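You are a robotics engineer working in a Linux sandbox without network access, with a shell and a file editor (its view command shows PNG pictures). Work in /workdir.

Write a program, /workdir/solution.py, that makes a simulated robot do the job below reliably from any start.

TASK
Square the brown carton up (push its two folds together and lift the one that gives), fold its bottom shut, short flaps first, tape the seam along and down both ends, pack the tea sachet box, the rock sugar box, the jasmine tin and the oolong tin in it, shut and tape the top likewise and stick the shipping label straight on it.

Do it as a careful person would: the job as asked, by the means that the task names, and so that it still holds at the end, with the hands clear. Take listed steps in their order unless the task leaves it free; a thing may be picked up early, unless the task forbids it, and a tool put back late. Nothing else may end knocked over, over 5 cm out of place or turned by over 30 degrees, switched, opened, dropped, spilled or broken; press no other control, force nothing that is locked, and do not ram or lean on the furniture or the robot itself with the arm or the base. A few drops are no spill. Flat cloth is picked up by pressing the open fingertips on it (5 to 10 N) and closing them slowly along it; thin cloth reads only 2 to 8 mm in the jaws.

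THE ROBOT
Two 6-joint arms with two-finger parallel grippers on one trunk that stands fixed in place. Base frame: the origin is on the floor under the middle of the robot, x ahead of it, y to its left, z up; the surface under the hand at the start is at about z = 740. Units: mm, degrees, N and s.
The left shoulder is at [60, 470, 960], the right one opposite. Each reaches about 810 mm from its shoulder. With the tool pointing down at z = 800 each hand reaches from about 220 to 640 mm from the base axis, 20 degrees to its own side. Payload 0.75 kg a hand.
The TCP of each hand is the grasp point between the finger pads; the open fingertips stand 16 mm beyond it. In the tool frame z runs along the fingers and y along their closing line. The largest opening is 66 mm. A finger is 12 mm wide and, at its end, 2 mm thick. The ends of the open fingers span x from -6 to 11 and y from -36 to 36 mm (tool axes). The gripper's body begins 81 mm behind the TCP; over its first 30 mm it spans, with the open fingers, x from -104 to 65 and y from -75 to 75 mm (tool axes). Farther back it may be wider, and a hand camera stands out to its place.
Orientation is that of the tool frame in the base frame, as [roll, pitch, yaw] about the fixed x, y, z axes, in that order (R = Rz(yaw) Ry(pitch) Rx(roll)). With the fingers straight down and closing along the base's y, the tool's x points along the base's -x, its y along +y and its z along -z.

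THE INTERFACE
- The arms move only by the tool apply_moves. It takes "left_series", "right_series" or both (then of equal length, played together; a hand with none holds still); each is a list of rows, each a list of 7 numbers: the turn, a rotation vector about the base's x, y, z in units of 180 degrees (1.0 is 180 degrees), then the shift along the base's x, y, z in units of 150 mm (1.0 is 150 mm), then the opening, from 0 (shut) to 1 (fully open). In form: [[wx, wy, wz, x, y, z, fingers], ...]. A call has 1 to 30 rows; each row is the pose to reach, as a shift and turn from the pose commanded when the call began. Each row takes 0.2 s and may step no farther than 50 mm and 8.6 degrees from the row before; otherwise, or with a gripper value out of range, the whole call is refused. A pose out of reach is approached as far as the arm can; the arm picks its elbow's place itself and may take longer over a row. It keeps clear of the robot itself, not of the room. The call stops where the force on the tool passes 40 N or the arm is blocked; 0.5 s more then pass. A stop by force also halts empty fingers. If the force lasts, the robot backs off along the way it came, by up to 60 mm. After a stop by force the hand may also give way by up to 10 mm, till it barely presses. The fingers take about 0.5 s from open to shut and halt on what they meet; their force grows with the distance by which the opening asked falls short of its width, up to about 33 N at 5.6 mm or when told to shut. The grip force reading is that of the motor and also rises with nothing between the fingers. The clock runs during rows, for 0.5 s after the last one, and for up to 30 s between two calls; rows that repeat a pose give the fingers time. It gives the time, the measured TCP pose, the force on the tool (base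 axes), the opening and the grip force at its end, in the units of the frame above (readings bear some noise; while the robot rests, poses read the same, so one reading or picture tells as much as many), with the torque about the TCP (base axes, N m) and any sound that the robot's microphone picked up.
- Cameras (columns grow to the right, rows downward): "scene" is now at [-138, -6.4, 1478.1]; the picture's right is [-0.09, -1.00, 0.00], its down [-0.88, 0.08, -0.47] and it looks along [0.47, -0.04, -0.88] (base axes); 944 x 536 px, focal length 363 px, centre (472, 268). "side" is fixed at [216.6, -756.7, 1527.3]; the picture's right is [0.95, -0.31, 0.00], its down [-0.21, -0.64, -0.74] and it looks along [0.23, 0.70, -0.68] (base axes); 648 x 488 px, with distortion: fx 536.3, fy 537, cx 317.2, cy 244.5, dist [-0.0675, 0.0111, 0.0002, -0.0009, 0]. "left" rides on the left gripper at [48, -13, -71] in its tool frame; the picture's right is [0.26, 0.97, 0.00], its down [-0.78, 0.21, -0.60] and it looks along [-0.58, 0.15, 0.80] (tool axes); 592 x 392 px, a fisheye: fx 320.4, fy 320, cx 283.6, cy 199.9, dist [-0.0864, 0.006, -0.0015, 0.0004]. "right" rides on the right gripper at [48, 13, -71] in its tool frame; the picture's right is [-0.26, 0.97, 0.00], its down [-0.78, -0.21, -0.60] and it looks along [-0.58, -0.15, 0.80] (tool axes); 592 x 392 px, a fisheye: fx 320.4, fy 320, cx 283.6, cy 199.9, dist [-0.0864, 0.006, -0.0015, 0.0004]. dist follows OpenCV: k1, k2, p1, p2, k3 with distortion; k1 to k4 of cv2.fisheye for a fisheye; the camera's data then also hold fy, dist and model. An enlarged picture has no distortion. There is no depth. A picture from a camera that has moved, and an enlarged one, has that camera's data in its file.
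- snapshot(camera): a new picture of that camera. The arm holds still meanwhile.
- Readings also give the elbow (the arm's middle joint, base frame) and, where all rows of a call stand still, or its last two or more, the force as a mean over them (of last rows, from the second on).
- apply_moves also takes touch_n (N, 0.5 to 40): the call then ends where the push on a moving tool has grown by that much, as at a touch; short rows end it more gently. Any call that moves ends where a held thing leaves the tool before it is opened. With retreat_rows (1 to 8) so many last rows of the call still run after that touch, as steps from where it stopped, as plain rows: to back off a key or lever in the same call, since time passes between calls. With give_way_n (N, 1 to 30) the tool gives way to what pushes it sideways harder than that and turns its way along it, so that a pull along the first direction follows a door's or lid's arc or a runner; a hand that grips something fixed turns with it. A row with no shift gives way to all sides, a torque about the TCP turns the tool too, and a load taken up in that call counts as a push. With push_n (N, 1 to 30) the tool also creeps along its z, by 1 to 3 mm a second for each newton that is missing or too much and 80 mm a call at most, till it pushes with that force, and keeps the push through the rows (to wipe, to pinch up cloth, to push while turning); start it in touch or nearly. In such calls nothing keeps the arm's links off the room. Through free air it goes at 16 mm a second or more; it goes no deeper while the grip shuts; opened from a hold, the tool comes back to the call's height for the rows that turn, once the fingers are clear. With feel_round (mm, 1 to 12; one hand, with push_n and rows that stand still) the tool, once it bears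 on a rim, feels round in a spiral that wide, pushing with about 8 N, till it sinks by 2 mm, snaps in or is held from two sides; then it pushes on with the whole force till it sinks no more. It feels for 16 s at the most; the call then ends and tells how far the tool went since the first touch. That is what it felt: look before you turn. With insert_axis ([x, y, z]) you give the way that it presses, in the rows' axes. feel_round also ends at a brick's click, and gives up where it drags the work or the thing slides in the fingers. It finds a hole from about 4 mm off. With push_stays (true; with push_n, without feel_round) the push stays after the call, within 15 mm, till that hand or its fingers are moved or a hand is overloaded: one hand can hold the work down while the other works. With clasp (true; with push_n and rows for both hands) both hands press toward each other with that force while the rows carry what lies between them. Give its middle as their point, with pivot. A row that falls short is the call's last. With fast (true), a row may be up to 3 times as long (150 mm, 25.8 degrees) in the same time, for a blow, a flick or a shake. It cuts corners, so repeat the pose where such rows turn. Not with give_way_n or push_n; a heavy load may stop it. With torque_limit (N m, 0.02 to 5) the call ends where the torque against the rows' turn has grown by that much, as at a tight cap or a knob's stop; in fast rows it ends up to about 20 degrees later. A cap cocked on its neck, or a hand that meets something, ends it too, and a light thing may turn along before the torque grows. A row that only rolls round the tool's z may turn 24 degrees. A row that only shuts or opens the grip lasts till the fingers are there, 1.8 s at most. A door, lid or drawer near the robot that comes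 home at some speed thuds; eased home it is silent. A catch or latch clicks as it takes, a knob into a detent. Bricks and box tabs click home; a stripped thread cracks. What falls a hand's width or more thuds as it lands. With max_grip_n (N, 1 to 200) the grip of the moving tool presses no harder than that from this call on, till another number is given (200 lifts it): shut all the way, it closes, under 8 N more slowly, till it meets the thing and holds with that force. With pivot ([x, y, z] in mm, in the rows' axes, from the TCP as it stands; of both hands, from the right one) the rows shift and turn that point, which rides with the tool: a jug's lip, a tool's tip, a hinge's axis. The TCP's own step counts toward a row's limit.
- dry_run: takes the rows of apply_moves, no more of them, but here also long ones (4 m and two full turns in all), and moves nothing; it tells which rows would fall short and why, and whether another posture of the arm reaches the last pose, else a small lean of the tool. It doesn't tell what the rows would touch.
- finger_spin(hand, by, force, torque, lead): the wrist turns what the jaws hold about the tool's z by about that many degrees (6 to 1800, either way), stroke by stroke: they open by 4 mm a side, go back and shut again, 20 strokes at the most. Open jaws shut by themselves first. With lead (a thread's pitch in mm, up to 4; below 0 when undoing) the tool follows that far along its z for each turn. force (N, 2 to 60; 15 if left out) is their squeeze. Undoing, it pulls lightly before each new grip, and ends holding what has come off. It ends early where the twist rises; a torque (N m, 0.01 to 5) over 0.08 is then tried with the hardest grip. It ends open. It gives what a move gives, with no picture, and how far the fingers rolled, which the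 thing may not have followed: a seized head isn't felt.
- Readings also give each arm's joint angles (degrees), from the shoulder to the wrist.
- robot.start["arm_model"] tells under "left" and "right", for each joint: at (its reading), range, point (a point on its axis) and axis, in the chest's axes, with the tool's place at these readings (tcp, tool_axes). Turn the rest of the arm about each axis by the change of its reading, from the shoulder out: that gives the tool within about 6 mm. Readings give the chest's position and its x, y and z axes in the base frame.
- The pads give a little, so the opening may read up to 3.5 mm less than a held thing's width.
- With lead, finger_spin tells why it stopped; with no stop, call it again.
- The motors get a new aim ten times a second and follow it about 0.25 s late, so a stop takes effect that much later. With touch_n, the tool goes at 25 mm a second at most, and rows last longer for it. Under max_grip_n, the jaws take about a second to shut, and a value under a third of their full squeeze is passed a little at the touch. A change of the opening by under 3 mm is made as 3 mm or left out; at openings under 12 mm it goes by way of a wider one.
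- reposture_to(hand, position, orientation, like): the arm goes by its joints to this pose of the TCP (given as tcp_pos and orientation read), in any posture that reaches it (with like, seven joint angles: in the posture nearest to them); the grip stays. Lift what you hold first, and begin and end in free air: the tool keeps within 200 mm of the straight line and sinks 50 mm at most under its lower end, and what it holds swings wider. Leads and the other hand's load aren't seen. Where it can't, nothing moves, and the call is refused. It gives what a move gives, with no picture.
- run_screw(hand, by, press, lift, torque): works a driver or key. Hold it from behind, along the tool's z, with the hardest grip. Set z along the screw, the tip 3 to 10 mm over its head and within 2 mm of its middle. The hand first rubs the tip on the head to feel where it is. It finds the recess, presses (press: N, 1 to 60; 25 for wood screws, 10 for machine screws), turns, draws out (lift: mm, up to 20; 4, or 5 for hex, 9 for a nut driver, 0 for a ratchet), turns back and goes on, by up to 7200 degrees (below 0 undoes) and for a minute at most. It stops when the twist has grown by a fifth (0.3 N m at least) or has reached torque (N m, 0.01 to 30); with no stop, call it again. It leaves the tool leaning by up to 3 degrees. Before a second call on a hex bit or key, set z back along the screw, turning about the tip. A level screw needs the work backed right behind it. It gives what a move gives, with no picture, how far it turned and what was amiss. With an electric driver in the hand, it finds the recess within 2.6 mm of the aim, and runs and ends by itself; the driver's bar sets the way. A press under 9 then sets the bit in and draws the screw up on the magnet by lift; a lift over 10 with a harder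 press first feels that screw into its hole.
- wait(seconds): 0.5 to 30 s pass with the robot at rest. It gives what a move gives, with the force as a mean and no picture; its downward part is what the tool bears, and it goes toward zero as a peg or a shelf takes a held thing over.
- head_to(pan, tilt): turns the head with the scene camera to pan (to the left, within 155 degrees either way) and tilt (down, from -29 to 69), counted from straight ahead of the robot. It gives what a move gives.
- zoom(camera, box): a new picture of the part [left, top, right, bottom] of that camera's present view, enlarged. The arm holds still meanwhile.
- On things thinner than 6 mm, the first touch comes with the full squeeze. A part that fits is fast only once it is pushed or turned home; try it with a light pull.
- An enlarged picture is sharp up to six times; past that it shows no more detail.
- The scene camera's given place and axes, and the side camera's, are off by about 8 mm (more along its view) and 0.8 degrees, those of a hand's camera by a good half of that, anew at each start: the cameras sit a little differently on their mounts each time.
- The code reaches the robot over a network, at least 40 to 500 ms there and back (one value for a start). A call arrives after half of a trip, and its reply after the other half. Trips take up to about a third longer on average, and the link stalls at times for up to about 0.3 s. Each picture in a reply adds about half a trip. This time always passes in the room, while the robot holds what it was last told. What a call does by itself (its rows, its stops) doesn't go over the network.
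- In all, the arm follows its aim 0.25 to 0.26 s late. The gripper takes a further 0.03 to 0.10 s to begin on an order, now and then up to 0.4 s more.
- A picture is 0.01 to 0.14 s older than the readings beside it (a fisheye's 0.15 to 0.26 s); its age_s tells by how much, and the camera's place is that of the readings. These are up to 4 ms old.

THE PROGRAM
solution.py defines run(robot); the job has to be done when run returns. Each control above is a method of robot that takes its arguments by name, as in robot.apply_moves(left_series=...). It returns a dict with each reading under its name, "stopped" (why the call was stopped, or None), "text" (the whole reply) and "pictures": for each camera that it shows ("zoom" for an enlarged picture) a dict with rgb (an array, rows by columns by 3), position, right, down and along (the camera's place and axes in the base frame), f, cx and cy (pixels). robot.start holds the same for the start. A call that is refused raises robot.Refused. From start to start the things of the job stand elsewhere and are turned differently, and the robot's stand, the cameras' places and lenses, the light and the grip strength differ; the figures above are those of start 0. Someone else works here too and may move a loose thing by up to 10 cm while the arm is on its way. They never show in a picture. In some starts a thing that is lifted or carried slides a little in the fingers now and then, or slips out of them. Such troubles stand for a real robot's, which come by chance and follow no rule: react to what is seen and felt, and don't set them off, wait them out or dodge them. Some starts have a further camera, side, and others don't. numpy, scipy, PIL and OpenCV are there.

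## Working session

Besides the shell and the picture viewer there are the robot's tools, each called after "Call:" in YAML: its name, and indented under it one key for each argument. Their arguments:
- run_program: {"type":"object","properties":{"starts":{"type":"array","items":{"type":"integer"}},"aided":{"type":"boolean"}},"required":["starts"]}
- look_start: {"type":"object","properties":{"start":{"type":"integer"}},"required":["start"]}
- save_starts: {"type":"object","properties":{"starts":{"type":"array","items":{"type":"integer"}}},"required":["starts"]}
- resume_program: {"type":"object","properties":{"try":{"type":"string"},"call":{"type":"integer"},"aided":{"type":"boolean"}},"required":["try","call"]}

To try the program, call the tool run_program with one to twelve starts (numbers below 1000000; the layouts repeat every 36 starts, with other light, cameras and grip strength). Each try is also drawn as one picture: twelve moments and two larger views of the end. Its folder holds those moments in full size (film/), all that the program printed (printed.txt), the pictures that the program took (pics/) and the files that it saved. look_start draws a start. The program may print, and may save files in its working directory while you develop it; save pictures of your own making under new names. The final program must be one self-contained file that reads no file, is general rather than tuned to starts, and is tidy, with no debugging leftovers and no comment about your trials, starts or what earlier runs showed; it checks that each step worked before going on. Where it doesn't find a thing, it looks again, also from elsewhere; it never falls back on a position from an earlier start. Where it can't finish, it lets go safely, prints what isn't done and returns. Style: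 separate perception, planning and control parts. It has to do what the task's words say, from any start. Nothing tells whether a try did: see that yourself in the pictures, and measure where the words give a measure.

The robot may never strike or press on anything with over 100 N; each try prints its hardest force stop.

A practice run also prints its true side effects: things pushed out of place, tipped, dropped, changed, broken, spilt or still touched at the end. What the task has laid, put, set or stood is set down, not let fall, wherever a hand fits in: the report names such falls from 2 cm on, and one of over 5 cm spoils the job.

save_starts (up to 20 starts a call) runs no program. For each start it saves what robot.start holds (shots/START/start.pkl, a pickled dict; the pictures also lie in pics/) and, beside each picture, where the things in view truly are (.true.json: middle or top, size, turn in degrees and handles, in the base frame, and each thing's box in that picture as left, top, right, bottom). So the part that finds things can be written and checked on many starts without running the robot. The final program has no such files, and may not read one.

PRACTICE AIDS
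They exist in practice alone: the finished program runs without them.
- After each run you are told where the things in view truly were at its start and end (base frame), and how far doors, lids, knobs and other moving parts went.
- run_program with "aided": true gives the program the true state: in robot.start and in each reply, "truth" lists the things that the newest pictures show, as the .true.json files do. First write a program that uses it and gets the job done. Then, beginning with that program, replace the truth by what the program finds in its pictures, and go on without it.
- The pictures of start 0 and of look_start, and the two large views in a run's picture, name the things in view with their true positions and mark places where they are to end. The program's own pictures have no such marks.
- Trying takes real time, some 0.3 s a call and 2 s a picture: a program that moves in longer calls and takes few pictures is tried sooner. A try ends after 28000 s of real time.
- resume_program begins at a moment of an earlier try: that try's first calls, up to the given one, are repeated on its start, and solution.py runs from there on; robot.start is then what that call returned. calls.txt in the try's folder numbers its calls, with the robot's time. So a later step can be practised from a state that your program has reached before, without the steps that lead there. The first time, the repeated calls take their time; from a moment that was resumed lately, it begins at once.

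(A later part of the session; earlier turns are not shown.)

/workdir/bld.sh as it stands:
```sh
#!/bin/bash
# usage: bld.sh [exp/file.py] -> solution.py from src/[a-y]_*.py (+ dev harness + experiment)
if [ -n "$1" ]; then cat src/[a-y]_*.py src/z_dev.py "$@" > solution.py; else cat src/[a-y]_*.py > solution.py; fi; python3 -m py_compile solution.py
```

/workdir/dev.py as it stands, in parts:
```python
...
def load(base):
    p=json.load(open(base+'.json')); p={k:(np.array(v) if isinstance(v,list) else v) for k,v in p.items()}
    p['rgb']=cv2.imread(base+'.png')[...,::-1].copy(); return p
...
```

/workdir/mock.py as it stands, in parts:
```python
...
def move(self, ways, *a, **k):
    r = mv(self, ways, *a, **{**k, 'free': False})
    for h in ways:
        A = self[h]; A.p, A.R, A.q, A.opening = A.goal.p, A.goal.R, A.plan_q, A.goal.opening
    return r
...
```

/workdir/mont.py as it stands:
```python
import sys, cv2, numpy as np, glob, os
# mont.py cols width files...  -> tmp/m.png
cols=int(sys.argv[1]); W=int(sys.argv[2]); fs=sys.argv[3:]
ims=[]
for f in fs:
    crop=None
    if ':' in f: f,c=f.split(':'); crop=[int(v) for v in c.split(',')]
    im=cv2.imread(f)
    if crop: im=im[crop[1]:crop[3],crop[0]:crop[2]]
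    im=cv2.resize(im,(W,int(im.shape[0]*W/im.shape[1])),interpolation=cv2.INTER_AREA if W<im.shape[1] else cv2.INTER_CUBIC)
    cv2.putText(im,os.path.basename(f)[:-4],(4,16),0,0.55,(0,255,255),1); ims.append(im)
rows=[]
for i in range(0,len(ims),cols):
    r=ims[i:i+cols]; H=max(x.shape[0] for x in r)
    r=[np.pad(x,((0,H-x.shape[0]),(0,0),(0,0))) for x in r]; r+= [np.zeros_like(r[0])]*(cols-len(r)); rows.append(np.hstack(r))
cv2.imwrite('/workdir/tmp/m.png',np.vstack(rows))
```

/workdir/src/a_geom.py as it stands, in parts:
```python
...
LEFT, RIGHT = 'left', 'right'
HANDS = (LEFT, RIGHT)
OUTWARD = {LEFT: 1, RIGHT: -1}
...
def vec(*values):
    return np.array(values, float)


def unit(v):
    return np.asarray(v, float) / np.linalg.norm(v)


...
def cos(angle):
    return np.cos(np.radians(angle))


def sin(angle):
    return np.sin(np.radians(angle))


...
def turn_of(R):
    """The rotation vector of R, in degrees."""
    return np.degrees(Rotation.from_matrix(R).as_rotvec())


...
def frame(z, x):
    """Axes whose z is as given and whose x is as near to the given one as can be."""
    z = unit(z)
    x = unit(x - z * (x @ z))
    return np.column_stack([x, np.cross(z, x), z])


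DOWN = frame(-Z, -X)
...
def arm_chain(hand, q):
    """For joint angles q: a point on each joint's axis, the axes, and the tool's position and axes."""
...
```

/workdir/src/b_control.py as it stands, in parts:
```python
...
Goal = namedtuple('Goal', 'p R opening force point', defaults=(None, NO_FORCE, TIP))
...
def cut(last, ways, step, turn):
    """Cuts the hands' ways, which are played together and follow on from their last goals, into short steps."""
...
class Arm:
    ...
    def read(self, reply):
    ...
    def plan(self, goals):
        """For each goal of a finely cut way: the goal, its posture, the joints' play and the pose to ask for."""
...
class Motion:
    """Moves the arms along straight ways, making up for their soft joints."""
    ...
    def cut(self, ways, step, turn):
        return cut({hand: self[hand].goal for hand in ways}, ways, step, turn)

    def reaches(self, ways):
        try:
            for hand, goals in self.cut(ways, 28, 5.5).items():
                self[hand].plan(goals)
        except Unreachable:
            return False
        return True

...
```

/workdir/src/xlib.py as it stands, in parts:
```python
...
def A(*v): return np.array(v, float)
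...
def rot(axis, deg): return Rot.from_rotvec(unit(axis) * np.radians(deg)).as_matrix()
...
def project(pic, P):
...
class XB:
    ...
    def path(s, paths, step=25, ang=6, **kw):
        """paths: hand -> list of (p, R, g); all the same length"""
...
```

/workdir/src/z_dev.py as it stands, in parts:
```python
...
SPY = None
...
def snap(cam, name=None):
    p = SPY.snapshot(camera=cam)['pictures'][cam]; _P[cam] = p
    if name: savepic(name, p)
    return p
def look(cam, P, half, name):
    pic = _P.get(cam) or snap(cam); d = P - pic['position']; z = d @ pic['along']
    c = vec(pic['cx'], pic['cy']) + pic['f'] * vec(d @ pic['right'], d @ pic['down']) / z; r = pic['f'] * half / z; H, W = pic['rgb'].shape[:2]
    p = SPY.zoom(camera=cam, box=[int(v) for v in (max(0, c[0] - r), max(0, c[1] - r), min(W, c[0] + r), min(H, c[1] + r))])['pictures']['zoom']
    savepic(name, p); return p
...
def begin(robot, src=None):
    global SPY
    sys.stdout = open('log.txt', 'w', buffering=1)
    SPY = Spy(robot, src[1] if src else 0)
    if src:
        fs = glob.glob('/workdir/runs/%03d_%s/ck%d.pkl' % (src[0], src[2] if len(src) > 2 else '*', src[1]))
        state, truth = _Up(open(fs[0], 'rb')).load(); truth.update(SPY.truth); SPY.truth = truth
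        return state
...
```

View /workdir/tmp/m.png

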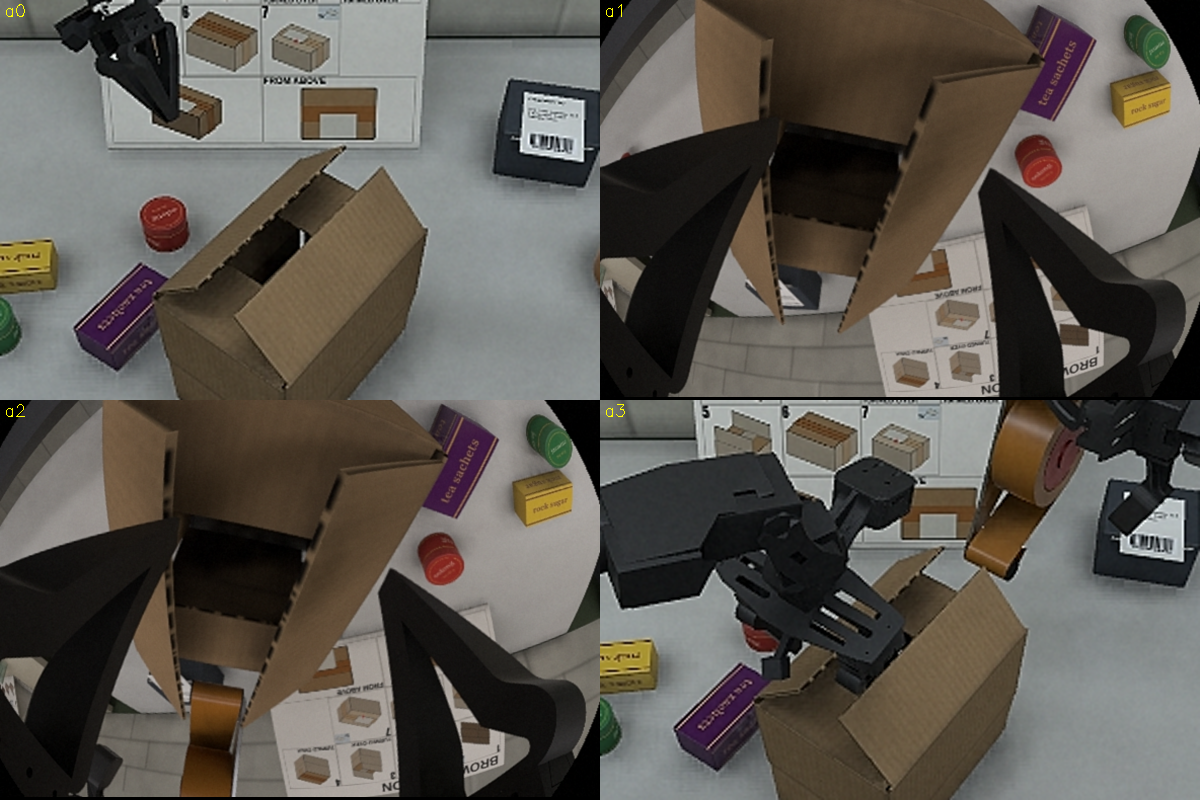

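```bash
cd /workdir && cat dev.py | head -50; python3 - <<'EOF'
import json
d=json.load(open('/workdir/shots/31/pics/000_left.true.json'))
print({k:v for k,v in d.items() if k!='things'})
for t in d['things'][:7]: print(t)
print(open('/workdir/shots/31/pics/000_left.json').read())
EOF
ls tmp/*.py
```

```text
import sys; sys.path.insert(0,'/workdir/src')
from xlib import *
def load(base):
    p=json.load(open(base+'.json')); p={k:(np.array(v) if isinstance(v,list) else v) for k,v in p.items()}
    p['rgb']=cv2.imread(base+'.png')[...,::-1].copy(); return p
def rect(pic,o,ex,ey,xr,yr,s=3,grid=20):
    xs=np.arange(xr[0],xr[1],1/s); ys=np.arange(yr[1],yr[0],-1/s)
    G=A(*o)+xs[None,:,None]*ex+ys[:,None,None]*ey
    uv=project(pic,G.reshape(-1,3)).reshape(len(ys),len(xs),2).astype(np.float32)
    im=cv2.remap(pic['rgb'],uv[...,0]-0.5,uv[...,1]-0.5,cv2.INTER_LINEAR)[...,::-1].copy()
    if grid:
        ov=im.copy()
        for x in range(int(np.ceil(xr[0]/grid))*grid,xr[1],grid):
            cv2.line(ov,(int((x-xr[0])*s),0),(int((x-xr[0])*s),im.shape[0]),(255,255,0),1); cv2.putText(im,str(x),(int((x-xr[0])*s)+1,10),0,0.35,(255,0,0),1)
        for y in range(int(np.ceil(yr[0]/grid))*grid,yr[1],grid):
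            cv2.line(ov,(0,int((yr[1]-y)*s)),(im.shape[1],int((yr[1]-y)*s)),(255,255,0),1); cv2.putText(im,str(y),(0,int((yr[1]-y)*s)-1),0,0.35,(255,0,0),1)
        im=cv2.addWeighted(im,0.8,ov,0.2,0)
    return im
def ray(pic,u,v):
    return unit(pic['along']+pic['right']*(u-pic['cx'])/pic['f']+pic['down']*(v-pic['cy'])/pic['f'])
def hit(pic,u,v,z):
    d=ray(pic,u,v); return pic['position']+d*(z-pic['position'][2])/d[2]
{'time_s': 0.0}
{'name': 'brown carton', 'centre': [386.0, -51.0, 742.0], 'size': [220.0, 101.0, 4.0], 'yaw': -97.0, 'tilt': 0, 'foot_top_z': [740.0, 743.0], 'box': [21, -14, 141, 119]}
{'name': 'tea sachet box', 'centre': [402.0, 186.0, 761.0], 'size': [110.0, 55.0, 42.0], 'yaw': 145.0, 'tilt': 0, 'foot_top_z': [740.0, 782.0], 'box': [154, 29, 254, 129]}
{'name': 'brown carton inside', 'top': [342.0, -46.0, 818.0], 'size': [208.0, 138.0], 'yaw': -97.0}
{'name': 'rock sugar box', 'centre': [474.0, 331.0, 758.0], 'size': [95.0, 50.0, 36.0], 'yaw': 97.0, 'tilt': 0, 'foot_top_z': [740.0, 776.0], 'box': [265, 123, 344, 175]}
{'name': 'jasmine tin', 'centre': [388.0, 337.0, 761.0], 'size': [55.0, 55.0, 42.0], 'yaw': 116.0, 'tilt': 0, 'foot_top_z': [740.0, 782.0], 'box': [302, 68, 353, 118]}
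{'name': 'oolong tin', 'centre': [539.0, 159.0, 761.0], 'size': [55.0, 55.0, 42.0], 'yaw': 124.0, 'tilt': 0, 'foot_top_z': [740.0, 782.0], 'box': [154, 144, 194, 192]}
{'name': 'shipping label', 'centre': [653.0, -323.0, 815.0], 'size': [76.0, 114.0, 0.0], 'yaw': -103.0, 'tilt': 0, 'foot_top_z': [814.0, 816.0]}
{"position": [294.7, 228.6, 1143.5], "right": [-0.2539, 0.9671, 0.0084], "down": [0.7801, 0.1997, 0.593], "along": [0.5719, 0.1571, -0.8052], "f": 320.4, "cx": 283.6, "cy": 199.9, "fy": 320.0, "dist": [-0.0864, 0.006, -0.0015, 0.0004], "model": "fisheye", "age_s": 0.198}
tmp/cl1.py
tmp/cl2.py
tmp/fit2.py
tmp/fitk.py
tmp/fitl.py
tmp/fitl2.py
tmp/fitl3.py
tmp/fitm.py
tmp/lay.py
tmp/t1.py
```

```bash
cd /workdir && grep -n "def project" -A22 src/xlib.py; cat > tmp/pnp.py <<'EOF'
import sys; sys.path.insert(0,'/workdir'); from dev import *
from scipy.optimize import least_squares
from scipy.spatial.transform import Rotation as Ro
def corners(t):
    s=np.array(t['size'])/2; R=rot(Z,t['yaw'])
    return np.array([A(*t['centre'])+R@(s*A(i,j,k)) for i in(-1,1) for j in(-1,1) for k in(-1,1)])
def moved(pic,x):
    R=Ro.from_rotvec(np.radians(x[3:])).as_matrix(); p=dict(pic); p['position']=pic['position']+x[:3]
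    for k in('right','down','along'): p[k]=R@pic[k]
    return p
def fit(pic,things,show=False):
    T=[t for t in things if 'box' in t and 'size' in t and len(t['size'])==3 and t.get('tilt')==0]
    def res(x):
        p=moved(pic,x); o=[]
        for t in T:
            uv=project(p,corners(t)); o+=list(np.r_[uv.min(0),uv.max(0)]-t['box'])
        return np.r_[o,x[:3]/30,x[3:]/10]
    r=least_squares(res,np.zeros(6),loss='soft_l1')
    if show:
        for t,e in zip(T,res(r.x)[:-6].reshape(-1,4)): print('   ',t['name'],e.round(1))
    return r.x,np.abs(r.fun[:-6]).mean(),len(T)
if __name__=='__main__':
  for s in (31,0,1,2):
    for c in ('scene','left','right'):
        b=f'/workdir/shots/{s}/pics/000_{c}'; pic=load(b); th=json.load(open(b+'.true.json'))['things']
        x,e,n=fit(pic,th,s==31); print(s,c,x.round(1),round(e,2),n)
EOF
python3 tmp/pnp.py
```

```text
47:def project(pic, P):
48-    P = np.atleast_2d(P) - pic['position']
49-    x, y, z = P @ pic['right'], P @ pic['down'], P @ pic['along']
50-    u, v = x / z, y / z
51-    if pic.get('model') == 'fisheye':
52-        r = np.hypot(x, y); t = np.arctan2(r, z); k = pic['dist']
53-        td = t * (1 + k[0] * t ** 2 + k[1] * t ** 4 + k[2] * t ** 6 + k[3] * t ** 8); u, v = x / r * td, y / r * td
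54-    elif pic.get('model') == 'radial':
55-        k = pic['dist']; r2 = u * u + v * v; g = 1 + k[0] * r2 + k[1] * r2 * r2; u, v = u * g, v * g
56-    return np.column_stack([pic['cx'] + pic['f'] * u, pic['cy'] + pic.get('fy', pic['f']) * v])
57-def iv(v): return '(' + ','.join('%.0f' % x for x in v) + ')'
58-class XB:
59-    def __init__(s, robot, src=None):
60-        s.r = robot; s.last = robot.start; s.pics = {}
61-        s.cmd = {h: s.pose(h) for h in SH}; s.g = {h: s.last[h + '_gripper_width'] / 66 for h in SH}
62-        for h in SH: s.g[h] = 1.0 if s.g[h] > 0.97 else s.g[h]
63-        s.n = 0; s.hist = {}
64-        if 'truth' in robot.start: s.truth = {t['name']: t for t in robot.start['truth']}
65-        if src:
66-            import pickle, glob
67-            s.hist = pickle.load(open(glob.glob('/workdir/runs/%03d_*/state.pkl' % src[0])[0], 'rb')); s.n = src[1]
68-            s.hist = {k: v for k, v in s.hist.items() if k <= s.n}
69-            s.cmd, s.g, s.pics = s.hist[max(k for k in s.hist if k <= s.n)]; s.cmd = dict(s.cmd); s.g = dict(s.g); s.pics = dict(s.pics)
    tea sachet box [-0.8 -0.6  0.   0.2]
    rock sugar box [ 1.6  0.2  1.2 -0.7]
    jasmine tin [-1.5 -3.8  4.   2.8]
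    oolong tin [-4.3 -3.4  4.4  3.6]
    shipping label [-2.6  0.3 -0.5  0.3]
    red tape gun [-4.1 -3.  15.4  7.9]
31 scene [  8.6 -25.2  26.7   0.8   2.1   0.7] 2.79 6
    brown carton [  0.6  32.3 -10.1 -25.2]
    tea sachet box [ 2.8  2.2  0.4 -2.6]
    rock sugar box [-0.1 -0.1 -1.3  1. ]
    jasmine tin [-1.5 -0.8  1.2  6.4]
    oolong tin [-8.2 -8.7  7.6  0.2]
    red tape gun [-13.  -78.4  13.7  30.2]
31 left [-22.9  20.7 -11.5   0.4  -2.7   0.2] 10.36 6
    tea sachet box [ 20.1  21.2 -14.5  -9.3]
    rock sugar box [13.4 20.4 -2.  -6.1]
    jasmine tin [10.2 11.8 -0.6 -2.5]
    oolong tin [-14.1  -2.5  17.8  49.9]
    shipping label [-10.8  -4.9  -0.2  -0.7]
    red tape gun [-0.5  1.  15.4 35.6]
31 right [ 5.2 18.3 16.5 -2.4  0.1  1. ] 11.9 6
0 scene [ 10.5 -17.2  11.3   0.5  -0.1   1. ] 1.42 5
0 left [ 7.9  5.3 13.4 -4.4  1.1  0.5] 3.79 5
0 right [-9.  17.2 -3.9  1.  -1.3 -3.3] 3.86 4
1 scene [-10.4  -9.9  17.4   1.3   1.1   1.5] 1.96 5
1 left [20.4 -2.6  6.2 -4.4  3.2  5.1] 4.68 5
1 right [-58.2  53.1 -40.5  -6.  -10.3  -7.3] 9.26 5
2 scene [-7.4 -1.2  9.1  0.3 -0.8  0.5] 0.68 6
2 left [10.9 -0.9 29.3 -4.3  6.4  0.6] 5.28 6
2 right [21.9  9.2 -4.5 -0.4  2.7  2.6] 6.56 6
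```

```bash
cd /workdir && cat > exp/g1.py <<'EOF'
CAM = {LEFT: (vec(48, -13, -71), vec(-.58, .15, .8), vec(.26, .97, 0)), RIGHT: (vec(48, 13, -71), vec(-.58, -.15, .8), vec(-.26, .97, 0))}
def run(robot):
    begin(robot); m = Motion(SPY); rng = np.random.default_rng(5)
    SPY.head_to(pan=0, tilt=52); m.move({h: [Goal(vec(300, 380 * OUTWARD[h], 1050), DOWN, 66)] for h in HANDS}); p = snap('scene', 'scene'); look('scene', vec(620, 0, 830), 300, 'zoom'); data = []
    for k in range(26):
        gs = {}
        for h in HANDS:
            for _ in range(999):
                p = vec(rng.uniform(260, 450), rng.uniform(130, 400) * OUTWARD[h], rng.uniform(900, 1120))
                a = unit(unit(vec(600, 0, 800) - p) + rng.normal(0, .16, 3)); r = rot(a, rng.uniform(-75, 75)) @ np.cross(Z, a)
                R = frame(a, r) @ frame(CAM[h][1], CAM[h][2]).T; g = Goal(p, R, 66)
                pts = p + (R @ np.array([[x, y, z] for x in (-104, 65) for y in (-75, 75) for z in (-81, -200)]).T).T
                if pts[:, 2].min() > 890 and (pts[:, 1] * OUTWARD[h]).min() > 30 and m.reaches({h: [g]}) and abs(m[h].plan(m.cut({h: [g]}, 28, 5.5)[h])[-1][1][4]) > 15: gs[h] = [g]; break
        m.move(gs); SPY.wait(seconds=0.5)
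        for h in HANDS:
            snap(h, '%s%02d' % (h, k)); data.append((h, k, m[h].q, m[h].p, m[h].R, m[h].play))
    pickle.dump((data, SPY.truth), open('data.pkl', 'wb'))
EOF
./bld.sh exp/g1.py && python3 mock.py 31 | tail -1
```

```text
mock ok: calls 109 rows 378
```

Call:
run_program:
  starts: [31,0,5]
  aided: true

```text
start 31: the program ran to its end; ended at 142 s after 110 calls; force stops 0; side effects: none; picture: runs/055_start31/film.png
truly, at the start (base frame, mm): brown carton middle [386.0, -51.0, 742.0], turned -97.0 degrees; tea sachet box middle [402.0, 186.0, 761.0], turned 145.0 degrees; brown carton inside top [342.0, -46.0, 818.0], turned -97.0 degrees; rock sugar box middle [474.0, 331.0, 758.0], turned 97.0 degrees; jasmine tin middle [388.0, 337.0, 761.0], turned 116.0 degrees; oolong tin middle [539.0, 159.0, 761.0], turned 124.0 degrees; shipping label middle [653.0, -323.0, 815.0], turned -103.0 degrees; brown carton back bottom flap middle [280.0, -189.0, 751.0], turned to 0.0 degrees (shut 90.0, open 0.0); brown carton back wall middle [368.0, -200.0, 751.0], turned to 178.0 degrees (shut 90.0, open 0.0); brown carton front bottom flap middle [298.0, -40.0, 742.0], turned to 0.0 degrees (shut 90.0, open 0.0); brown carton left bottom flap middle [306.0, -6.0, 748.0], turned to 0.0 degrees (shut 90.0, open 0.0); brown carton left wall middle [390.0, -16.0, 748.0], turned to 2.0 degrees (shut 90.0, open 0.0); brown carton back top flap middle [456.0, -211.0, 751.0], turned to 0.0 degrees (shut 90.0, open 0.0); brown carton front top flap middle [474.0, -62.0, 742.0], turned to 0.0 degrees (shut 90.0, open 0.0); brown carton left top flap middle [475.0, -26.0, 748.0], turned to 0.0 degrees (shut 90.0, open 0.0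); red tape gun middle [429.0, -392.0, 769.0], turned -9.0 degrees
truly, at the end (base frame, mm): brown carton middle [386.0, -51.0, 742.0], turned -97.0 degrees; tea sachet box middle [402.0, 186.0, 761.0], turned 145.0 degrees; brown carton inside top [342.0, -46.0, 818.0], turned -97.0 degrees; rock sugar box middle [474.0, 331.0, 758.0], turned 97.0 degrees; jasmine tin middle [388.0, 337.0, 761.0], turned 116.0 degrees; oolong tin middle [539.0, 159.0, 761.0], turned 124.0 degrees; shipping label middle [653.0, -323.0, 815.0], turned -103.0 degrees; brown carton right bottom flap middle [279.0, -224.0, 744.0], turned to -0.0 degrees (shut 90.0, open 0.0); red tape gun middle [429.0, -392.0, 769.0], turned -9.0 degrees; brown carton right wall middle [364.0, -235.0, 744.0], turned to 2.0 degrees (shut 90.0, open 0.0); brown carton back bottom flap middle [280.0, -189.0, 751.0], turned to 0.0 degrees (shut 90.0, open 0.0); brown carton back wall middle [368.0, -200.0, 751.0], turned to 178.0 degrees (shut 90.0, open 0.0); brown carton right top flap middle [448.0, -245.0, 744.0], turned to -0.0 degrees (shut 90.0, open 0.0); brown carton back top flap middle [456.0, -211.0, 751.0], turned to 0.0 degrees (shut 90.0, open 0.0); brown carton front bottom flap middle [298.0, -40.0, 742.0], turned to 0.0 degrees (shut 90.0, open 0.0); brown carton left bottom flap middle [306.0, -6.0, 748.0], turned to 0.0 degrees (shut 90.0, open 0.0)
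truly, parts that move: brown carton back bottom flap turns from 90 (shut) to 0 (open) degrees: 0 at the start, 0 to 0 on the way, 0 at the end; brown carton back wall turns from 90 (shut) to 0 (open) degrees: 178 at the start, 178 to 178 on the way, 178 at the end; brown carton front bottom flap turns from 90 (shut) to 0 (open) degrees: 0 at the start, 0 to 0 on the way, 0 at the end; brown carton left bottom flap turns from 90 (shut) to 0 (open) degrees: 0 at the start, 0 to 0 on the way, 0 at the end; brown carton left wall turns from 90 (shut) to 0 (open) degrees: 2 at the start, 2 to 2 on the way, 2 at the end; brown carton back top flap turns from 90 (shut) to 0 (open) degrees: 0 at the start, 0 to 0 on the way, 0 at the end; brown carton front top flap turns from 90 (shut) to 0 (open) degrees: 0 at the start, 0 to 0 on the way, 0 at the end; brown carton left top flap turns from 90 (shut) to 0 (open) degrees: 0 at the start, 0 to 0 on the way, 0 at the end

start 0: the program ran to its end; ended at 184 s after 110 calls; force stops 0; side effects: none; picture: runs/055_start0/film.png
truly, at the start (base frame, mm): brown carton middle [457.0, -105.0, 742.0], turned -92.0 degrees; tea sachet box middle [507.0, 210.0, 761.0], turned 70.0 degrees; brown carton inside top [412.0, -104.0, 818.0], turned -92.0 degrees; rock sugar box middle [637.0, 204.0, 758.0], turned 159.0 degrees; jasmine tin middle [385.0, 105.0, 761.0], turned -63.0 degrees; oolong tin middle [354.0, 281.0, 761.0], turned 170.0 degrees; shipping label middle [585.0, -450.0, 815.0], turned -90.0 degrees; brown carton back bottom flap middle [363.0, -252.0, 751.0], turned to 0.0 degrees (shut 90.0, open 0.0); brown carton back wall middle [452.0, -255.0, 751.0], turned to 178.0 degrees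 (shut 90.0, open 0.0); brown carton right bottom flap middle [366.0, -288.0, 744.0], turned to -0.0 degrees (shut 90.0, open 0.0); brown carton front bottom flap middle [368.0, -103.0, 742.0], turned to 0.0 degrees (shut 90.0, open 0.0); brown carton right wall middle [451.0, -290.0, 744.0], turned to 2.0 degrees (shut 90.0, open 0.0); brown carton left bottom flap middle [373.0, -68.0, 748.0], turned to 0.0 degrees (shut 90.0, open 0.0); brown carton left wall middle [458.0, -70.0, 748.0], turned to 2.0 degrees (shut 90.0, open 0.0); brown carton back top flap middle [541.0, -258.0, 751.0], turned to 0.0 degrees (shut 90.0, open 0.0); brown carton right top flap middle [536.0, -293.0, 744.0], turned to -0.0 degrees (shut 90.0, open 0.0)
truly, at the end (base frame, mm): brown carton middle [457.0, -105.0, 742.0], turned -92.0 degrees; tea sachet box middle [507.0, 210.0, 761.0], turned 70.0 degrees; brown carton inside top [412.0, -104.0, 818.0], turned -92.0 degrees; rock sugar box middle [637.0, 204.0, 758.0], turned 159.0 degrees; jasmine tin middle [385.0, 105.0, 761.0], turned -63.0 degrees; oolong tin middle [354.0, 281.0, 761.0], turned 170.0 degrees; shipping label middle [585.0, -450.0, 815.0], turned -90.0 degrees; brown carton right bottom flap middle [366.0, -288.0, 744.0], turned to -0.0 degrees (shut 90.0, open 0.0); brown carton back bottom flap middle [363.0, -252.0, 751.0], turned to 0.0 degrees (shut 90.0, open 0.0); brown carton right wall middle [451.0, -290.0, 744.0], turned to 2.0 degrees (shut 90.0, open 0.0); brown carton back wall middle [452.0, -255.0, 751.0], turned to 178.0 degrees (shut 90.0, open 0.0); brown carton right top flap middle [536.0, -293.0, 744.0], turned to -0.0 degrees (shut 90.0, open 0.0); brown carton back top flap middle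 [541.0, -258.0, 751.0], turned to 0.0 degrees (shut 90.0, open 0.0); brown carton front bottom flap middle [368.0, -103.0, 742.0], turned to 0.0 degrees (shut 90.0, open 0.0); red tape gun middle [464.0, -591.0, 769.0], turned 10.0 degrees; brown carton left bottom flap middle [373.0, -68.0, 748.0], turned to 0.0 degrees (shut 90.0, open 0.0)
truly, parts that move: brown carton back bottom flap turns from 90 (shut) to 0 (open) degrees: 0 at the start, 0 to 0 on the way, 0 at the end; brown carton back wall turns from 90 (shut) to 0 (open) degrees: 178 at the start, 178 to 178 on the way, 178 at the end; brown carton right bottom flap turns from 90 (shut) to 0 (open) degrees: -0 at the start, -0 to -0 on the way, -0 at the end; brown carton front bottom flap turns from 90 (shut) to 0 (open) degrees: 0 at the start, 0 to 0 on the way, 0 at the end; brown carton right wall turns from 90 (shut) to 0 (open) degrees: 2 at the start, 2 to 2 on the way, 2 at the end; brown carton left bottom flap turns from 90 (shut) to 0 (open) degrees: 0 at the start, 0 to 0 on the way, 0 at the end; brown carton left wall turns from 90 (shut) to 0 (open) degrees: 2 at the start, 2 to 2 on the way, 2 at the end; brown carton back top flap turns from 90 (shut) to 0 (open) degrees: 0 at the start, 0 to 0 on the way, 0 at the end

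start 5: the program ran to its end; ended at 168 s after 110 calls; force stops 0; side effects: none; picture: runs/055_start5/film.png
truly, at the start (base frame, mm): brown carton middle [380.0, 45.0, 742.0], turned -90.0 degrees; tea sachet box middle [346.0, 427.0, 761.0], turned 17.0 degrees; brown carton inside top [335.0, 45.0, 818.0], turned -90.0 degrees; rock sugar box middle [562.0, 319.0, 758.0], turned -14.0 degrees; jasmine tin middle [309.0, 283.0, 761.0], turned -109.0 degrees; oolong tin middle [415.0, 312.0, 761.0], turned -56.0 degrees; shipping label middle [535.0, -300.0, 815.0], turned -90.0 degrees; brown carton back wall middle [380.0, -105.0, 751.0], turned to 178.0 degrees (shut 90.0, open 0.0); brown carton back bottom flap middle [291.0, -105.0, 751.0], turned to 0.0 degrees (shut 90.0, open 0.0); brown carton right bottom flap middle [295.0, -140.0, 744.0], turned to -0.0 degrees (shut 90.0, open 0.0); brown carton back top flap middle [469.0, -105.0, 751.0], turned to 0.0 degrees (shut 90.0, open 0.0); brown carton front bottom flap middle [291.0, 45.0, 742.0], turned to 0.0 degrees (shut 90.0, open 0.0); brown carton left wall middle [380.0, 80.0, 748.0], turned to 2.0 degrees (shut 90.0, open 0.0); brown carton left bottom flap middle [295.0, 80.0, 748.0], turned to 0.0 degrees (shut 90.0, open 0.0); brown carton front top flap middle [469.0, 45.0, 742.0], turned to 0.0 degrees (shut 90.0, open 0.0); brown carton left top flap middle [465.0, 80.0, 748.0], turned to 0.0 degrees (shut 90.0, open 0.0)
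truly, at the end (base frame, mm): brown carton middle [380.0, 45.0, 742.0], turned -90.0 degrees; tea sachet box middle [346.0, 427.0, 761.0], turned 17.0 degrees; brown carton inside top [335.0, 45.0, 818.0], turned -90.0 degrees; rock sugar box middle [562.0, 319.0, 758.0], turned -14.0 degrees; jasmine tin middle [309.0, 283.0, 761.0], turned -109.0 degrees; oolong tin middle [415.0, 312.0, 761.0], turned -56.0 degrees; shipping label middle [535.0, -300.0, 815.0], turned -90.0 degrees; red tape gun middle [414.0, -441.0, 769.0], turned 10.0 degrees; brown carton right bottom flap middle [295.0, -140.0, 744.0], turned to -0.0 degrees (shut 90.0, open 0.0); brown carton right wall middle [380.0, -140.0, 744.0], turned to 2.0 degrees (shut 90.0, open 0.0); brown carton back bottom flap middle [291.0, -105.0, 751.0], turned to 0.0 degrees (shut 90.0, open 0.0); label feeder middle [561.0, -300.0, 777.0], turned -90.0 degrees; brown carton back wall middle [380.0, -105.0, 751.0], turned to 178.0 degrees (shut 90.0, open 0.0); brown carton left wall middle [380.0, 80.0, 748.0], turned to 2.0 degrees (shut 90.0, open 0.0); brown carton right top flap middle [465.0, -140.0, 744.0], turned to -0.0 degrees (shut 90.0, open 0.0); brown carton left bottom flap middle [295.0, 80.0, 748.0], turned to 0.0 degrees (shut 90.0, open 0.0)
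truly, parts that move: brown carton back wall turns from 90 (shut) to 0 (open) degrees: 178 at the start, 178 to 178 on the way, 178 at the end; brown carton back bottom flap turns from 90 (shut) to 0 (open) degrees: 0 at the start, 0 to 0 on the way, 0 at the end; brown carton right bottom flap turns from 90 (shut) to 0 (open) degrees: -0 at the start, -0 to -0 on the way, -0 at the end; brown carton back top flap turns from 90 (shut) to 0 (open) degrees: 0 at the start, 0 to 0 on the way, 0 at the end; brown carton front bottom flap turns from 90 (shut) to 0 (open) degrees: 0 at the start, 0 to 0 on the way, 0 at the end; brown carton left wall turns from 90 (shut) to 0 (open) degrees: 2 at the start, 2 to 2 on the way, 2 at the end; brown carton left bottom flap turns from 90 (shut) to 0 (open) degrees: 0 at the start, 0 to 0 on the way, 0 at the end; brown carton front top flap turns from 90 (shut) to 0 (open) degrees: 0 at the start, 0 to 0 on the way, 0 at the end
```

```bash
cd /workdir && R=$(ls -d runs/05*_start0) && echo $R && cat $R/log.txt | cut -c1-200 && python3 mont.py 4 330 $R/left0[0-5].png $R/right0[0-4].png $R/zoom.png
```

```text
runs/055_start0
```

View /workdir/tmp/m.png

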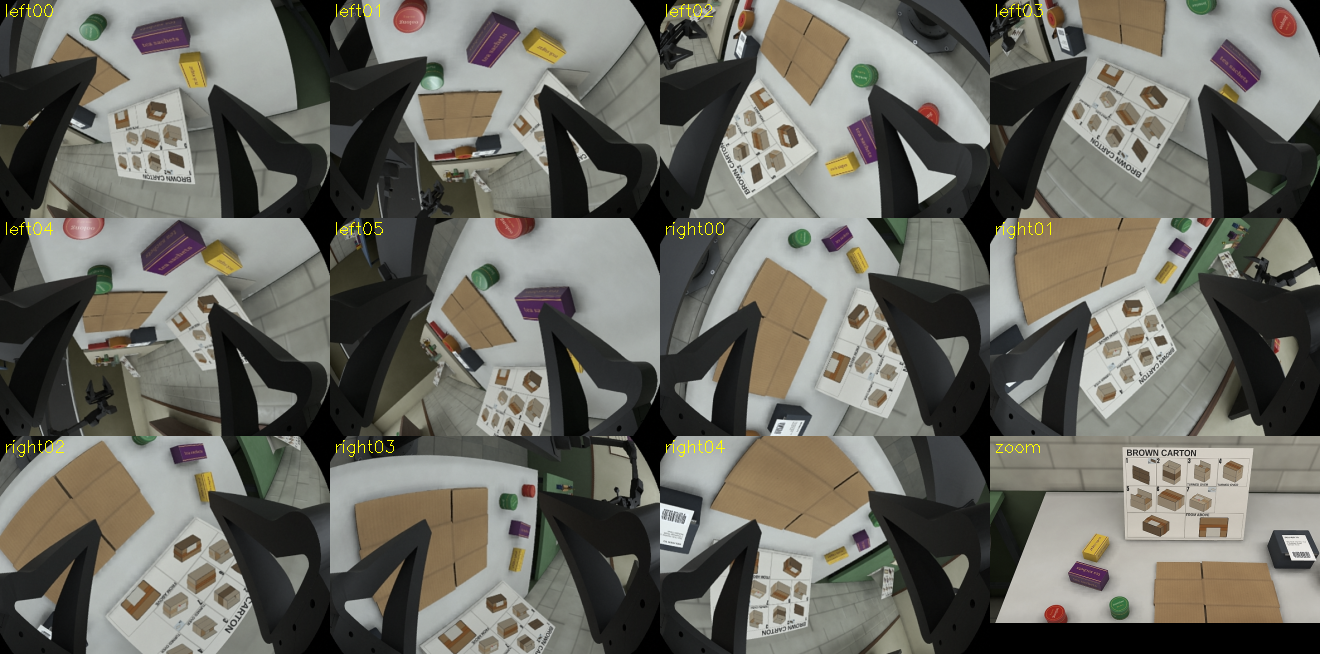

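```bash
cd /workdir && cat > tmp/ba.py <<'EOF'
import sys; sys.path.insert(0,'/workdir'); from dev import *
import pickle, itertools
from scipy.spatial.transform import Rotation as Ro
import scipy.sparse as sp, scipy.sparse.linalg as spl
def rays(pic,uv):
    x=(uv[:,0]-pic['cx'])/pic['f']; y=(uv[:,1]-pic['cy'])/pic.get('fy',pic['f'])
    if pic.get('model')=='fisheye':
        td=np.hypot(x,y)+1e-9; t=td.copy(); k=pic['dist']
        for _ in range(8): t=td/(1+k[0]*t**2+k[1]*t**4+k[2]*t**6+k[3]*t**8)
        return np.column_stack([np.sin(t)*x/td,np.sin(t)*y/td,np.cos(t)])
    d=np.column_stack([x,y,np.ones_like(x)]); return d/np.linalg.norm(d,axis=1)[:,None]
def axes(p):
    u,_,v=np.linalg.svd(np.column_stack([p['right'],p['down'],p['along']])); return u@v
def go(D):
    names=['%s%02d'%(h,k) for h in('left','right') for k in range(26)]+['zoom','scene']
    pics=[load(D+'/'+n) for n in names]; sift=cv2.SIFT_create(contrastThreshold=0.02); F=[]
    masks={}
    for h,a in(('left',0),('right',26)):
        g=np.median([p['rgb'].max(2) for p in pics[a:a+26]],0); s=np.percentile([p['rgb'].max(2) for p in pics[a:a+26]],85,axis=0); masks[h]=cv2.erode((s>95).astype(np.uint8),np.ones((9,9)))
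    for n,p in zip(names,pics):
        g=cv2.cvtColor(p['rgb'],cv2.COLOR_RGB2GRAY); k,d=sift.detectAndCompute(g,masks.get(n[:-2]))
        d=np.sqrt(d/d.sum(1)[:,None]); F.append((rays(p,np.array([x.pt for x in k])+0.25),d))
    C=np.array([p['position'] for p in pics]); R=np.array([axes(p) for p in pics]); par={}
    def find(a):
        while par.setdefault(a,a)!=a: par[a]=par[par[a]]; a=par[a]
        return a
    for i,j in itertools.combinations(range(len(pics)),2):
        S=F[i][1]@F[j][1].T; b=S.argmax(1); o=np.partition(S,-2,1); d1=np.sqrt(np.maximum(0,2-2*o[:,-1])); d2=np.sqrt(2-2*o[:,-2])
        a=np.where((d1<0.75*d2)&(S.argmax(0)[b]==np.arange(len(b))))[0]; b=b[a]
        if len(a)<12: continue
        u,v=F[i][0][a],F[j][0][b]; nn=np.cross(u@R[i].T,unit(C[j]-C[i])); nn/=np.linalg.norm(nn,axis=1)[:,None]
        ok=(np.abs((nn*(v@R[j].T)).sum(1))<0.25)&(u[:,2]>.2)&(v[:,2]>.2); a,b,u,v=a[ok],b[ok],u[ok],v[ok]
        if len(a)<12: continue
        E,inl=cv2.findEssentialMat(u[:,:2]/u[:,2:],v[:,:2]/v[:,2:],np.eye(3),cv2.RANSAC,0.999,0.004)
        if inl is None or inl.sum()<12: continue
        for x,y in zip(a[inl[:,0]>0],b[inl[:,0]>0]): par[find((i,x))]=find((j,y))
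    T={}
    for k in list(par): T.setdefault(find(k),[]).append(k)
    T=[t for t in T.values() if len(t)>=3 and len({i for i,_ in t})==len(t)]
    ci=[];pi=[];ob=[];P=[]
    for t in T:
        d=np.array([R[i]@F[i][0][k] for i,k in t]); M=np.eye(3)-d[:,:,None]*d[:,None]; c=C[[i for i,_ in t]]
        if np.linalg.eigvalsh(M.mean(0))[0]<0.004: continue
        p=np.linalg.solve(M.sum(0),np.einsum('nij,nj->i',M,c)); e=p-c; e/=np.linalg.norm(e,axis=1)[:,None]
        if (e*d).sum(1).min()<0.98: continue
        for i,k in t: ci.append(i); pi.append(len(P)); ob.append(F[i][0][k])
        P.append(p)
    ci,pi,ob,P=map(np.array,(ci,pi,ob,P)); C0,R0=C.copy(),R.copy(); n=len(C)
    for it in range(40):
        e=P[pi]-C[ci]; L=np.linalg.norm(e,axis=1); u=e/L[:,None]; o=np.einsum('nij,nj->ni',R[ci],ob); r=(u-o)*320
        Jp=(np.eye(3)-u[:,:,None]*u[:,None])/L[:,None,None]*320; Jr=np.cross(o[:,None,:],-np.eye(3)[None]).transpose(0,2,1)*-320*np.pi/180
        sc=max(0.7,15*0.75**it); w=1/np.sqrt(1+(r**2).sum(1)/sc**2)/0.5
        J=np.concatenate([-Jp,Jr,Jp],2)*w[:,None,None]; cols=np.concatenate([6*ci[:,None]+np.arange(6),6*n+3*pi[:,None]+np.arange(3)],1)
        Js=sp.csr_matrix((J.ravel(),np.repeat(cols,3,0).ravel(),np.arange(0,J.size+1,9)),shape=(3*len(r),6*n+3*len(P)))
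        x=np.c_[C-C0,np.degrees(Ro.from_matrix(R@R0.transpose(0,2,1)).as_rotvec())]; pw=np.tile([1/15]*3+[1/4]*3,n)**2
        H=(Js.T@Js+sp.diags(np.r_[pw,np.full(3*len(P),1e-5)])).tocsc(); g=Js.T@(r*w[:,None]).ravel(); g[:6*n]+=pw*x.ravel(); dx=-spl.spsolve(H,g)
        dc=dx[:6*n].reshape(n,6); C=C+dc[:,:3]; R=Ro.from_rotvec(np.radians(dc[:,3:])).as_matrix()@R; P=P+dx[6*n:].reshape(-1,3)
    er=np.linalg.norm(r,axis=1); cnt=np.bincount(ci[er<1.5],minlength=n); print(D,len(P),'points',len(r),'obs median err',np.median(er).round(2),cnt)
    pickle.dump((names,C0,R0,C,R,cnt,P,ci[er<1.5],pi[er<1.5],ob[er<1.5]),open(D+'/ba.pkl','wb'))
if __name__=='__main__':
    for s in (31,0,5): go('/workdir/runs/055_start%d'%s)
EOF
time python3 tmp/ba.py
```

```text
/workdir/runs/055_start31 1217 points 8567 obs median err 0.34 [179 109 153 261 113  73 161 196 102 186 136 170 193 179 224 134  53 176 157 212 101 123 150 143 220 126 107 140  80 139 118 120 137 175 107 104 126 165 111 128 169  60 151 154 170  50 140 130 145
 172 119 123 106  72]
/workdir/runs/055_start0 1226 points 9038 obs median err 0.32 [171  89 176 237  98 116 160 214 178 177 198 198 206 182 204 109 111 182 158 188 135 129 182 147 182 121 135 198 171 128 111 168 140 171  85 119 153 144  82 149 178  59 136 114 148  78 185 199 174
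 168 158 129 115  75]
/workdir/runs/055_start5 1295 points 8867 obs median err 0.33 [194  92 156 256 102  60 134 164 106 204 140 155 184 195 191 120  39 177 148 162 121 119 129 190 233 146  86 158  58 170 121 205 179 183 178 139 183 159 151  94 193  88 186 151  94  62 169 152 145
 189 150 137 122  88]/workdir/src/xlib.py:6: RuntimeWarning: invalid value encountered in divide
  v = np.asarray(v, float); return v / np.linalg.norm(v)

real	5m46.965s
user	6m59.837s
sys	0m8.446s
```

```bash
cd /workdir && cat > tmp/fite.py <<'EOF'
import pickle, numpy as np
exec(open('/workdir/src/a_geom.py').read())
np.set_printoptions(precision=2, suppress=True, linewidth=200)
from scipy.optimize import least_squares
DS={}
for s in (31,0,5):
    D='/workdir/runs/055_start%d'%s; names,C0,R0,C,R,cnt,*_=pickle.load(open(D+'/ba.pkl','rb')); data,truth=pickle.load(open(D+'/data.pkl','rb'))
    DS[s]=[(h,q,p,Rt,play,C0[i],R0[i],C[i],R[i]) for h,k,q,p,Rt,play in data for i in [names.index('%s%02d'%(h,k))]]
def gravity(h,q):
    pts,ax,p,R=arm_chain(h,q); cm=[(1,(pts[1]+pts[2])/2,.8),(2,(pts[2]+pts[3])/2,.8),(5,pts[3]+R[:,2]*75+R[:,0]*5,.9)]
    return np.array([sum(ax[j]@np.cross(c-pts[j],-Z*9.81*m)/1000 for k,c,m in cm if k>=j) for j in range(6)])
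G={s:np.array([gravity(d[0],d[1]) for d in DS[s]]) for s in DS}
def lin(s,terms):
    """linear model: error twist at camera"""
    rows=[];y=[]
    for d,g in zip(DS[s],G[s]):
        h,q,p,Rt,play,C0,R0,C,R=d; pts,ax,_,_=arm_chain(h,q); J=np.vstack([np.cross(ax,C0-pts).T*np.pi/180,ax.T]); k=HANDS.index(h)
        def per(M): o=np.zeros((6,2*M.shape[1])); o[:,k*M.shape[1]:(k+1)*M.shape[1]]=M; return o
        r=C0-vec(400,0,900); gauge=np.block([[np.eye(3),np.cross(np.eye(3),r).T*np.pi/180,r[:,None]/100],[np.zeros((3,3)),np.eye(3),np.zeros((3,1))]])
        B={'gauge':gauge,'off':per(J),'mount':per(np.kron(np.eye(2),Rt)),'flex':per(J*g),'gsign':per(J*np.tanh(g/.03)),'play':per(J*play),'gain':per(J*q/57),'sin':per(J*np.sin(np.radians(q))),'cos':per(J*np.cos(np.radians(q)))}
        rows.append(np.hstack([B[t] for t in terms])); y.append(np.r_[C-C0,turn_of(R@R0.T)]); w={t:B[t].shape[1] for t in terms}
    A=np.array(rows); y=np.array(y); W=np.array([1,1,1,6,6,6.]); A2=(A*W[None,:,None]).reshape(-1,A.shape[2]); lam=np.concatenate([np.full(w[t],{'gauge':.01,'mount':0}.get(t,.5))+(np.tile([.25]*3+[2]*3,2) if t=='mount' else 0) for t in terms])
    x=np.linalg.solve(A2.T@A2+np.diag(lam**2),A2.T@(y*W).ravel()); e=y-A@x
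    tip=np.array([ee[:3]+np.cross(np.radians(ee[3:]),d[2]-d[5]) for ee,d in zip(e,DS[s])])
    print(s,terms,'rms pos %.2f ang %.2f tip %.2f max %.1f'%(np.sqrt((e[:,:3]**2).sum(1).mean()),np.sqrt((e[:,3:]**2).sum(1).mean()),np.sqrt((tip**2).sum(1).mean()),np.linalg.norm(tip,axis=1).max()))
    o={};i=0
    for t in terms: o[t]=x[i:i+w[t]]; i+=w[t]
    return o,e
if __name__=='__main__':
  for s in DS:
    for T in (['gauge'],['gauge','mount','off'],['gauge','mount','off','flex'],['gauge','mount','off','flex','play'],['gauge','mount','off','flex','gain'],['gauge','mount','off','flex','gsign']): o,e=lin(s,T)
    for t in o: print('   ',t,o[t])
EOF
python3 tmp/fite.py
```

```text
31 ['gauge'] rms pos 7.56 ang 3.29 tip 9.79 max 17.7
31 ['gauge', 'mount', 'off'] rms pos 1.32 ang 0.15 tip 1.21 max 3.0
31 ['gauge', 'mount', 'off', 'flex'] rms pos 1.20 ang 0.13 tip 1.11 max 2.5
31 ['gauge', 'mount', 'off', 'flex', 'play'] rms pos 1.17 ang 0.13 tip 1.07 max 2.5
31 ['gauge', 'mount', 'off', 'flex', 'gain'] rms pos 1.04 ang 0.12 tip 0.97 max 2.5
31 ['gauge', 'mount', 'off', 'flex', 'gsign'] rms pos 1.19 ang 0.13 tip 1.11 max 2.6
    gauge [ 0.01 -4.58  3.05  0.18  0.21 -0.37 -0.99]
    mount [ 1.1   2.1   2.49  0.01 -0.42 -0.05  3.5  -1.21 -3.51  0.35 -0.05 -0.04]
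    off [-0.75  0.13  0.15 -1.23  2.84  0.02  1.64 -0.1   0.53 -1.67 -2.17 -0.49]
    flex [ 0.   -0.    0.    0.1   0.17 -0.09  0.    0.03 -0.23  0.71  0.72  0.22]
    gsign [ 0.    0.13  0.15 -0.   -0.01  0.01  0.   -0.1   0.53 -0.03 -0.01 -0.19]
0 ['gauge'] rms pos 6.30 ang 2.92 tip 7.72 max 13.8
0 ['gauge', 'mount', 'off'] rms pos 0.87 ang 0.08 tip 0.81 max 1.7
0 ['gauge', 'mount', 'off', 'flex'] rms pos 0.83 ang 0.08 tip 0.78 max 1.7
0 ['gauge', 'mount', 'off', 'flex', 'play'] rms pos 0.80 ang 0.08 tip 0.74 max 1.6
0 ['gauge', 'mount', 'off', 'flex', 'gain'] rms pos 0.78 ang 0.07 tip 0.73 max 1.6
0 ['gauge', 'mount', 'off', 'flex', 'gsign'] rms pos 0.83 ang 0.08 tip 0.77 max 1.6
    gauge [-5.91  6.09 -6.12  0.37  0.33  0.77  0.72]
    mount [-4.04  3.95  1.09  0.16 -0.25  0.01 -4.94  2.04 -3.52  0.02 -0.22  0.03]
    off [ 0.23 -0.02 -0.25  1.34 -2.54 -0.68 -1.21 -0.11  0.01  1.15  0.62  1.21]
    flex [ 0.   -0.01  0.01 -0.04 -0.01  0.07  0.    0.01 -0.11 -0.18  0.16  0.17]
    gsign [ 0.   -0.02 -0.25  0.03  0.01  0.    0.   -0.11  0.01  0.02 -0.01 -0.03]
5 ['gauge'] rms pos 7.56 ang 4.90 tip 8.93 max 15.5
5 ['gauge', 'mount', 'off'] rms pos 0.97 ang 0.14 tip 0.91 max 1.7
5 ['gauge', 'mount', 'off', 'flex'] rms pos 0.93 ang 0.11 tip 0.87 max 1.7
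5 ['gauge', 'mount', 'off', 'flex', 'play'] rms pos 0.92 ang 0.11 tip 0.86 max 1.8
5 ['gauge', 'mount', 'off', 'flex', 'gain'] rms pos 0.87 ang 0.10 tip 0.80 max 1.9
5 ['gauge', 'mount', 'off', 'flex', 'gsign'] rms pos 0.92 ang 0.11 tip 0.87 max 1.8
    gauge [ 3.88 -0.91  1.45 -0.07 -0.59  0.69  0.4 ]
    mount [-2.2   0.95  0.19  0.1  -0.16  0.14 -3.87  3.02  0.91 -0.09  0.26  0.11]
    off [ 0.9   0.14 -0.06 -2.97  2.1  -2.64  0.89  0.38 -0.17 -3.03  2.85  2.53]
    flex [ 0.    0.02  0.01  0.47  0.3  -0.28  0.   -0.   -0.08 -0.05  0.4  -0.02]
    gsign [ 0.    0.14 -0.06  0.03  0.02 -0.15  0.    0.38 -0.17  0.02 -0.03  0.01]
```

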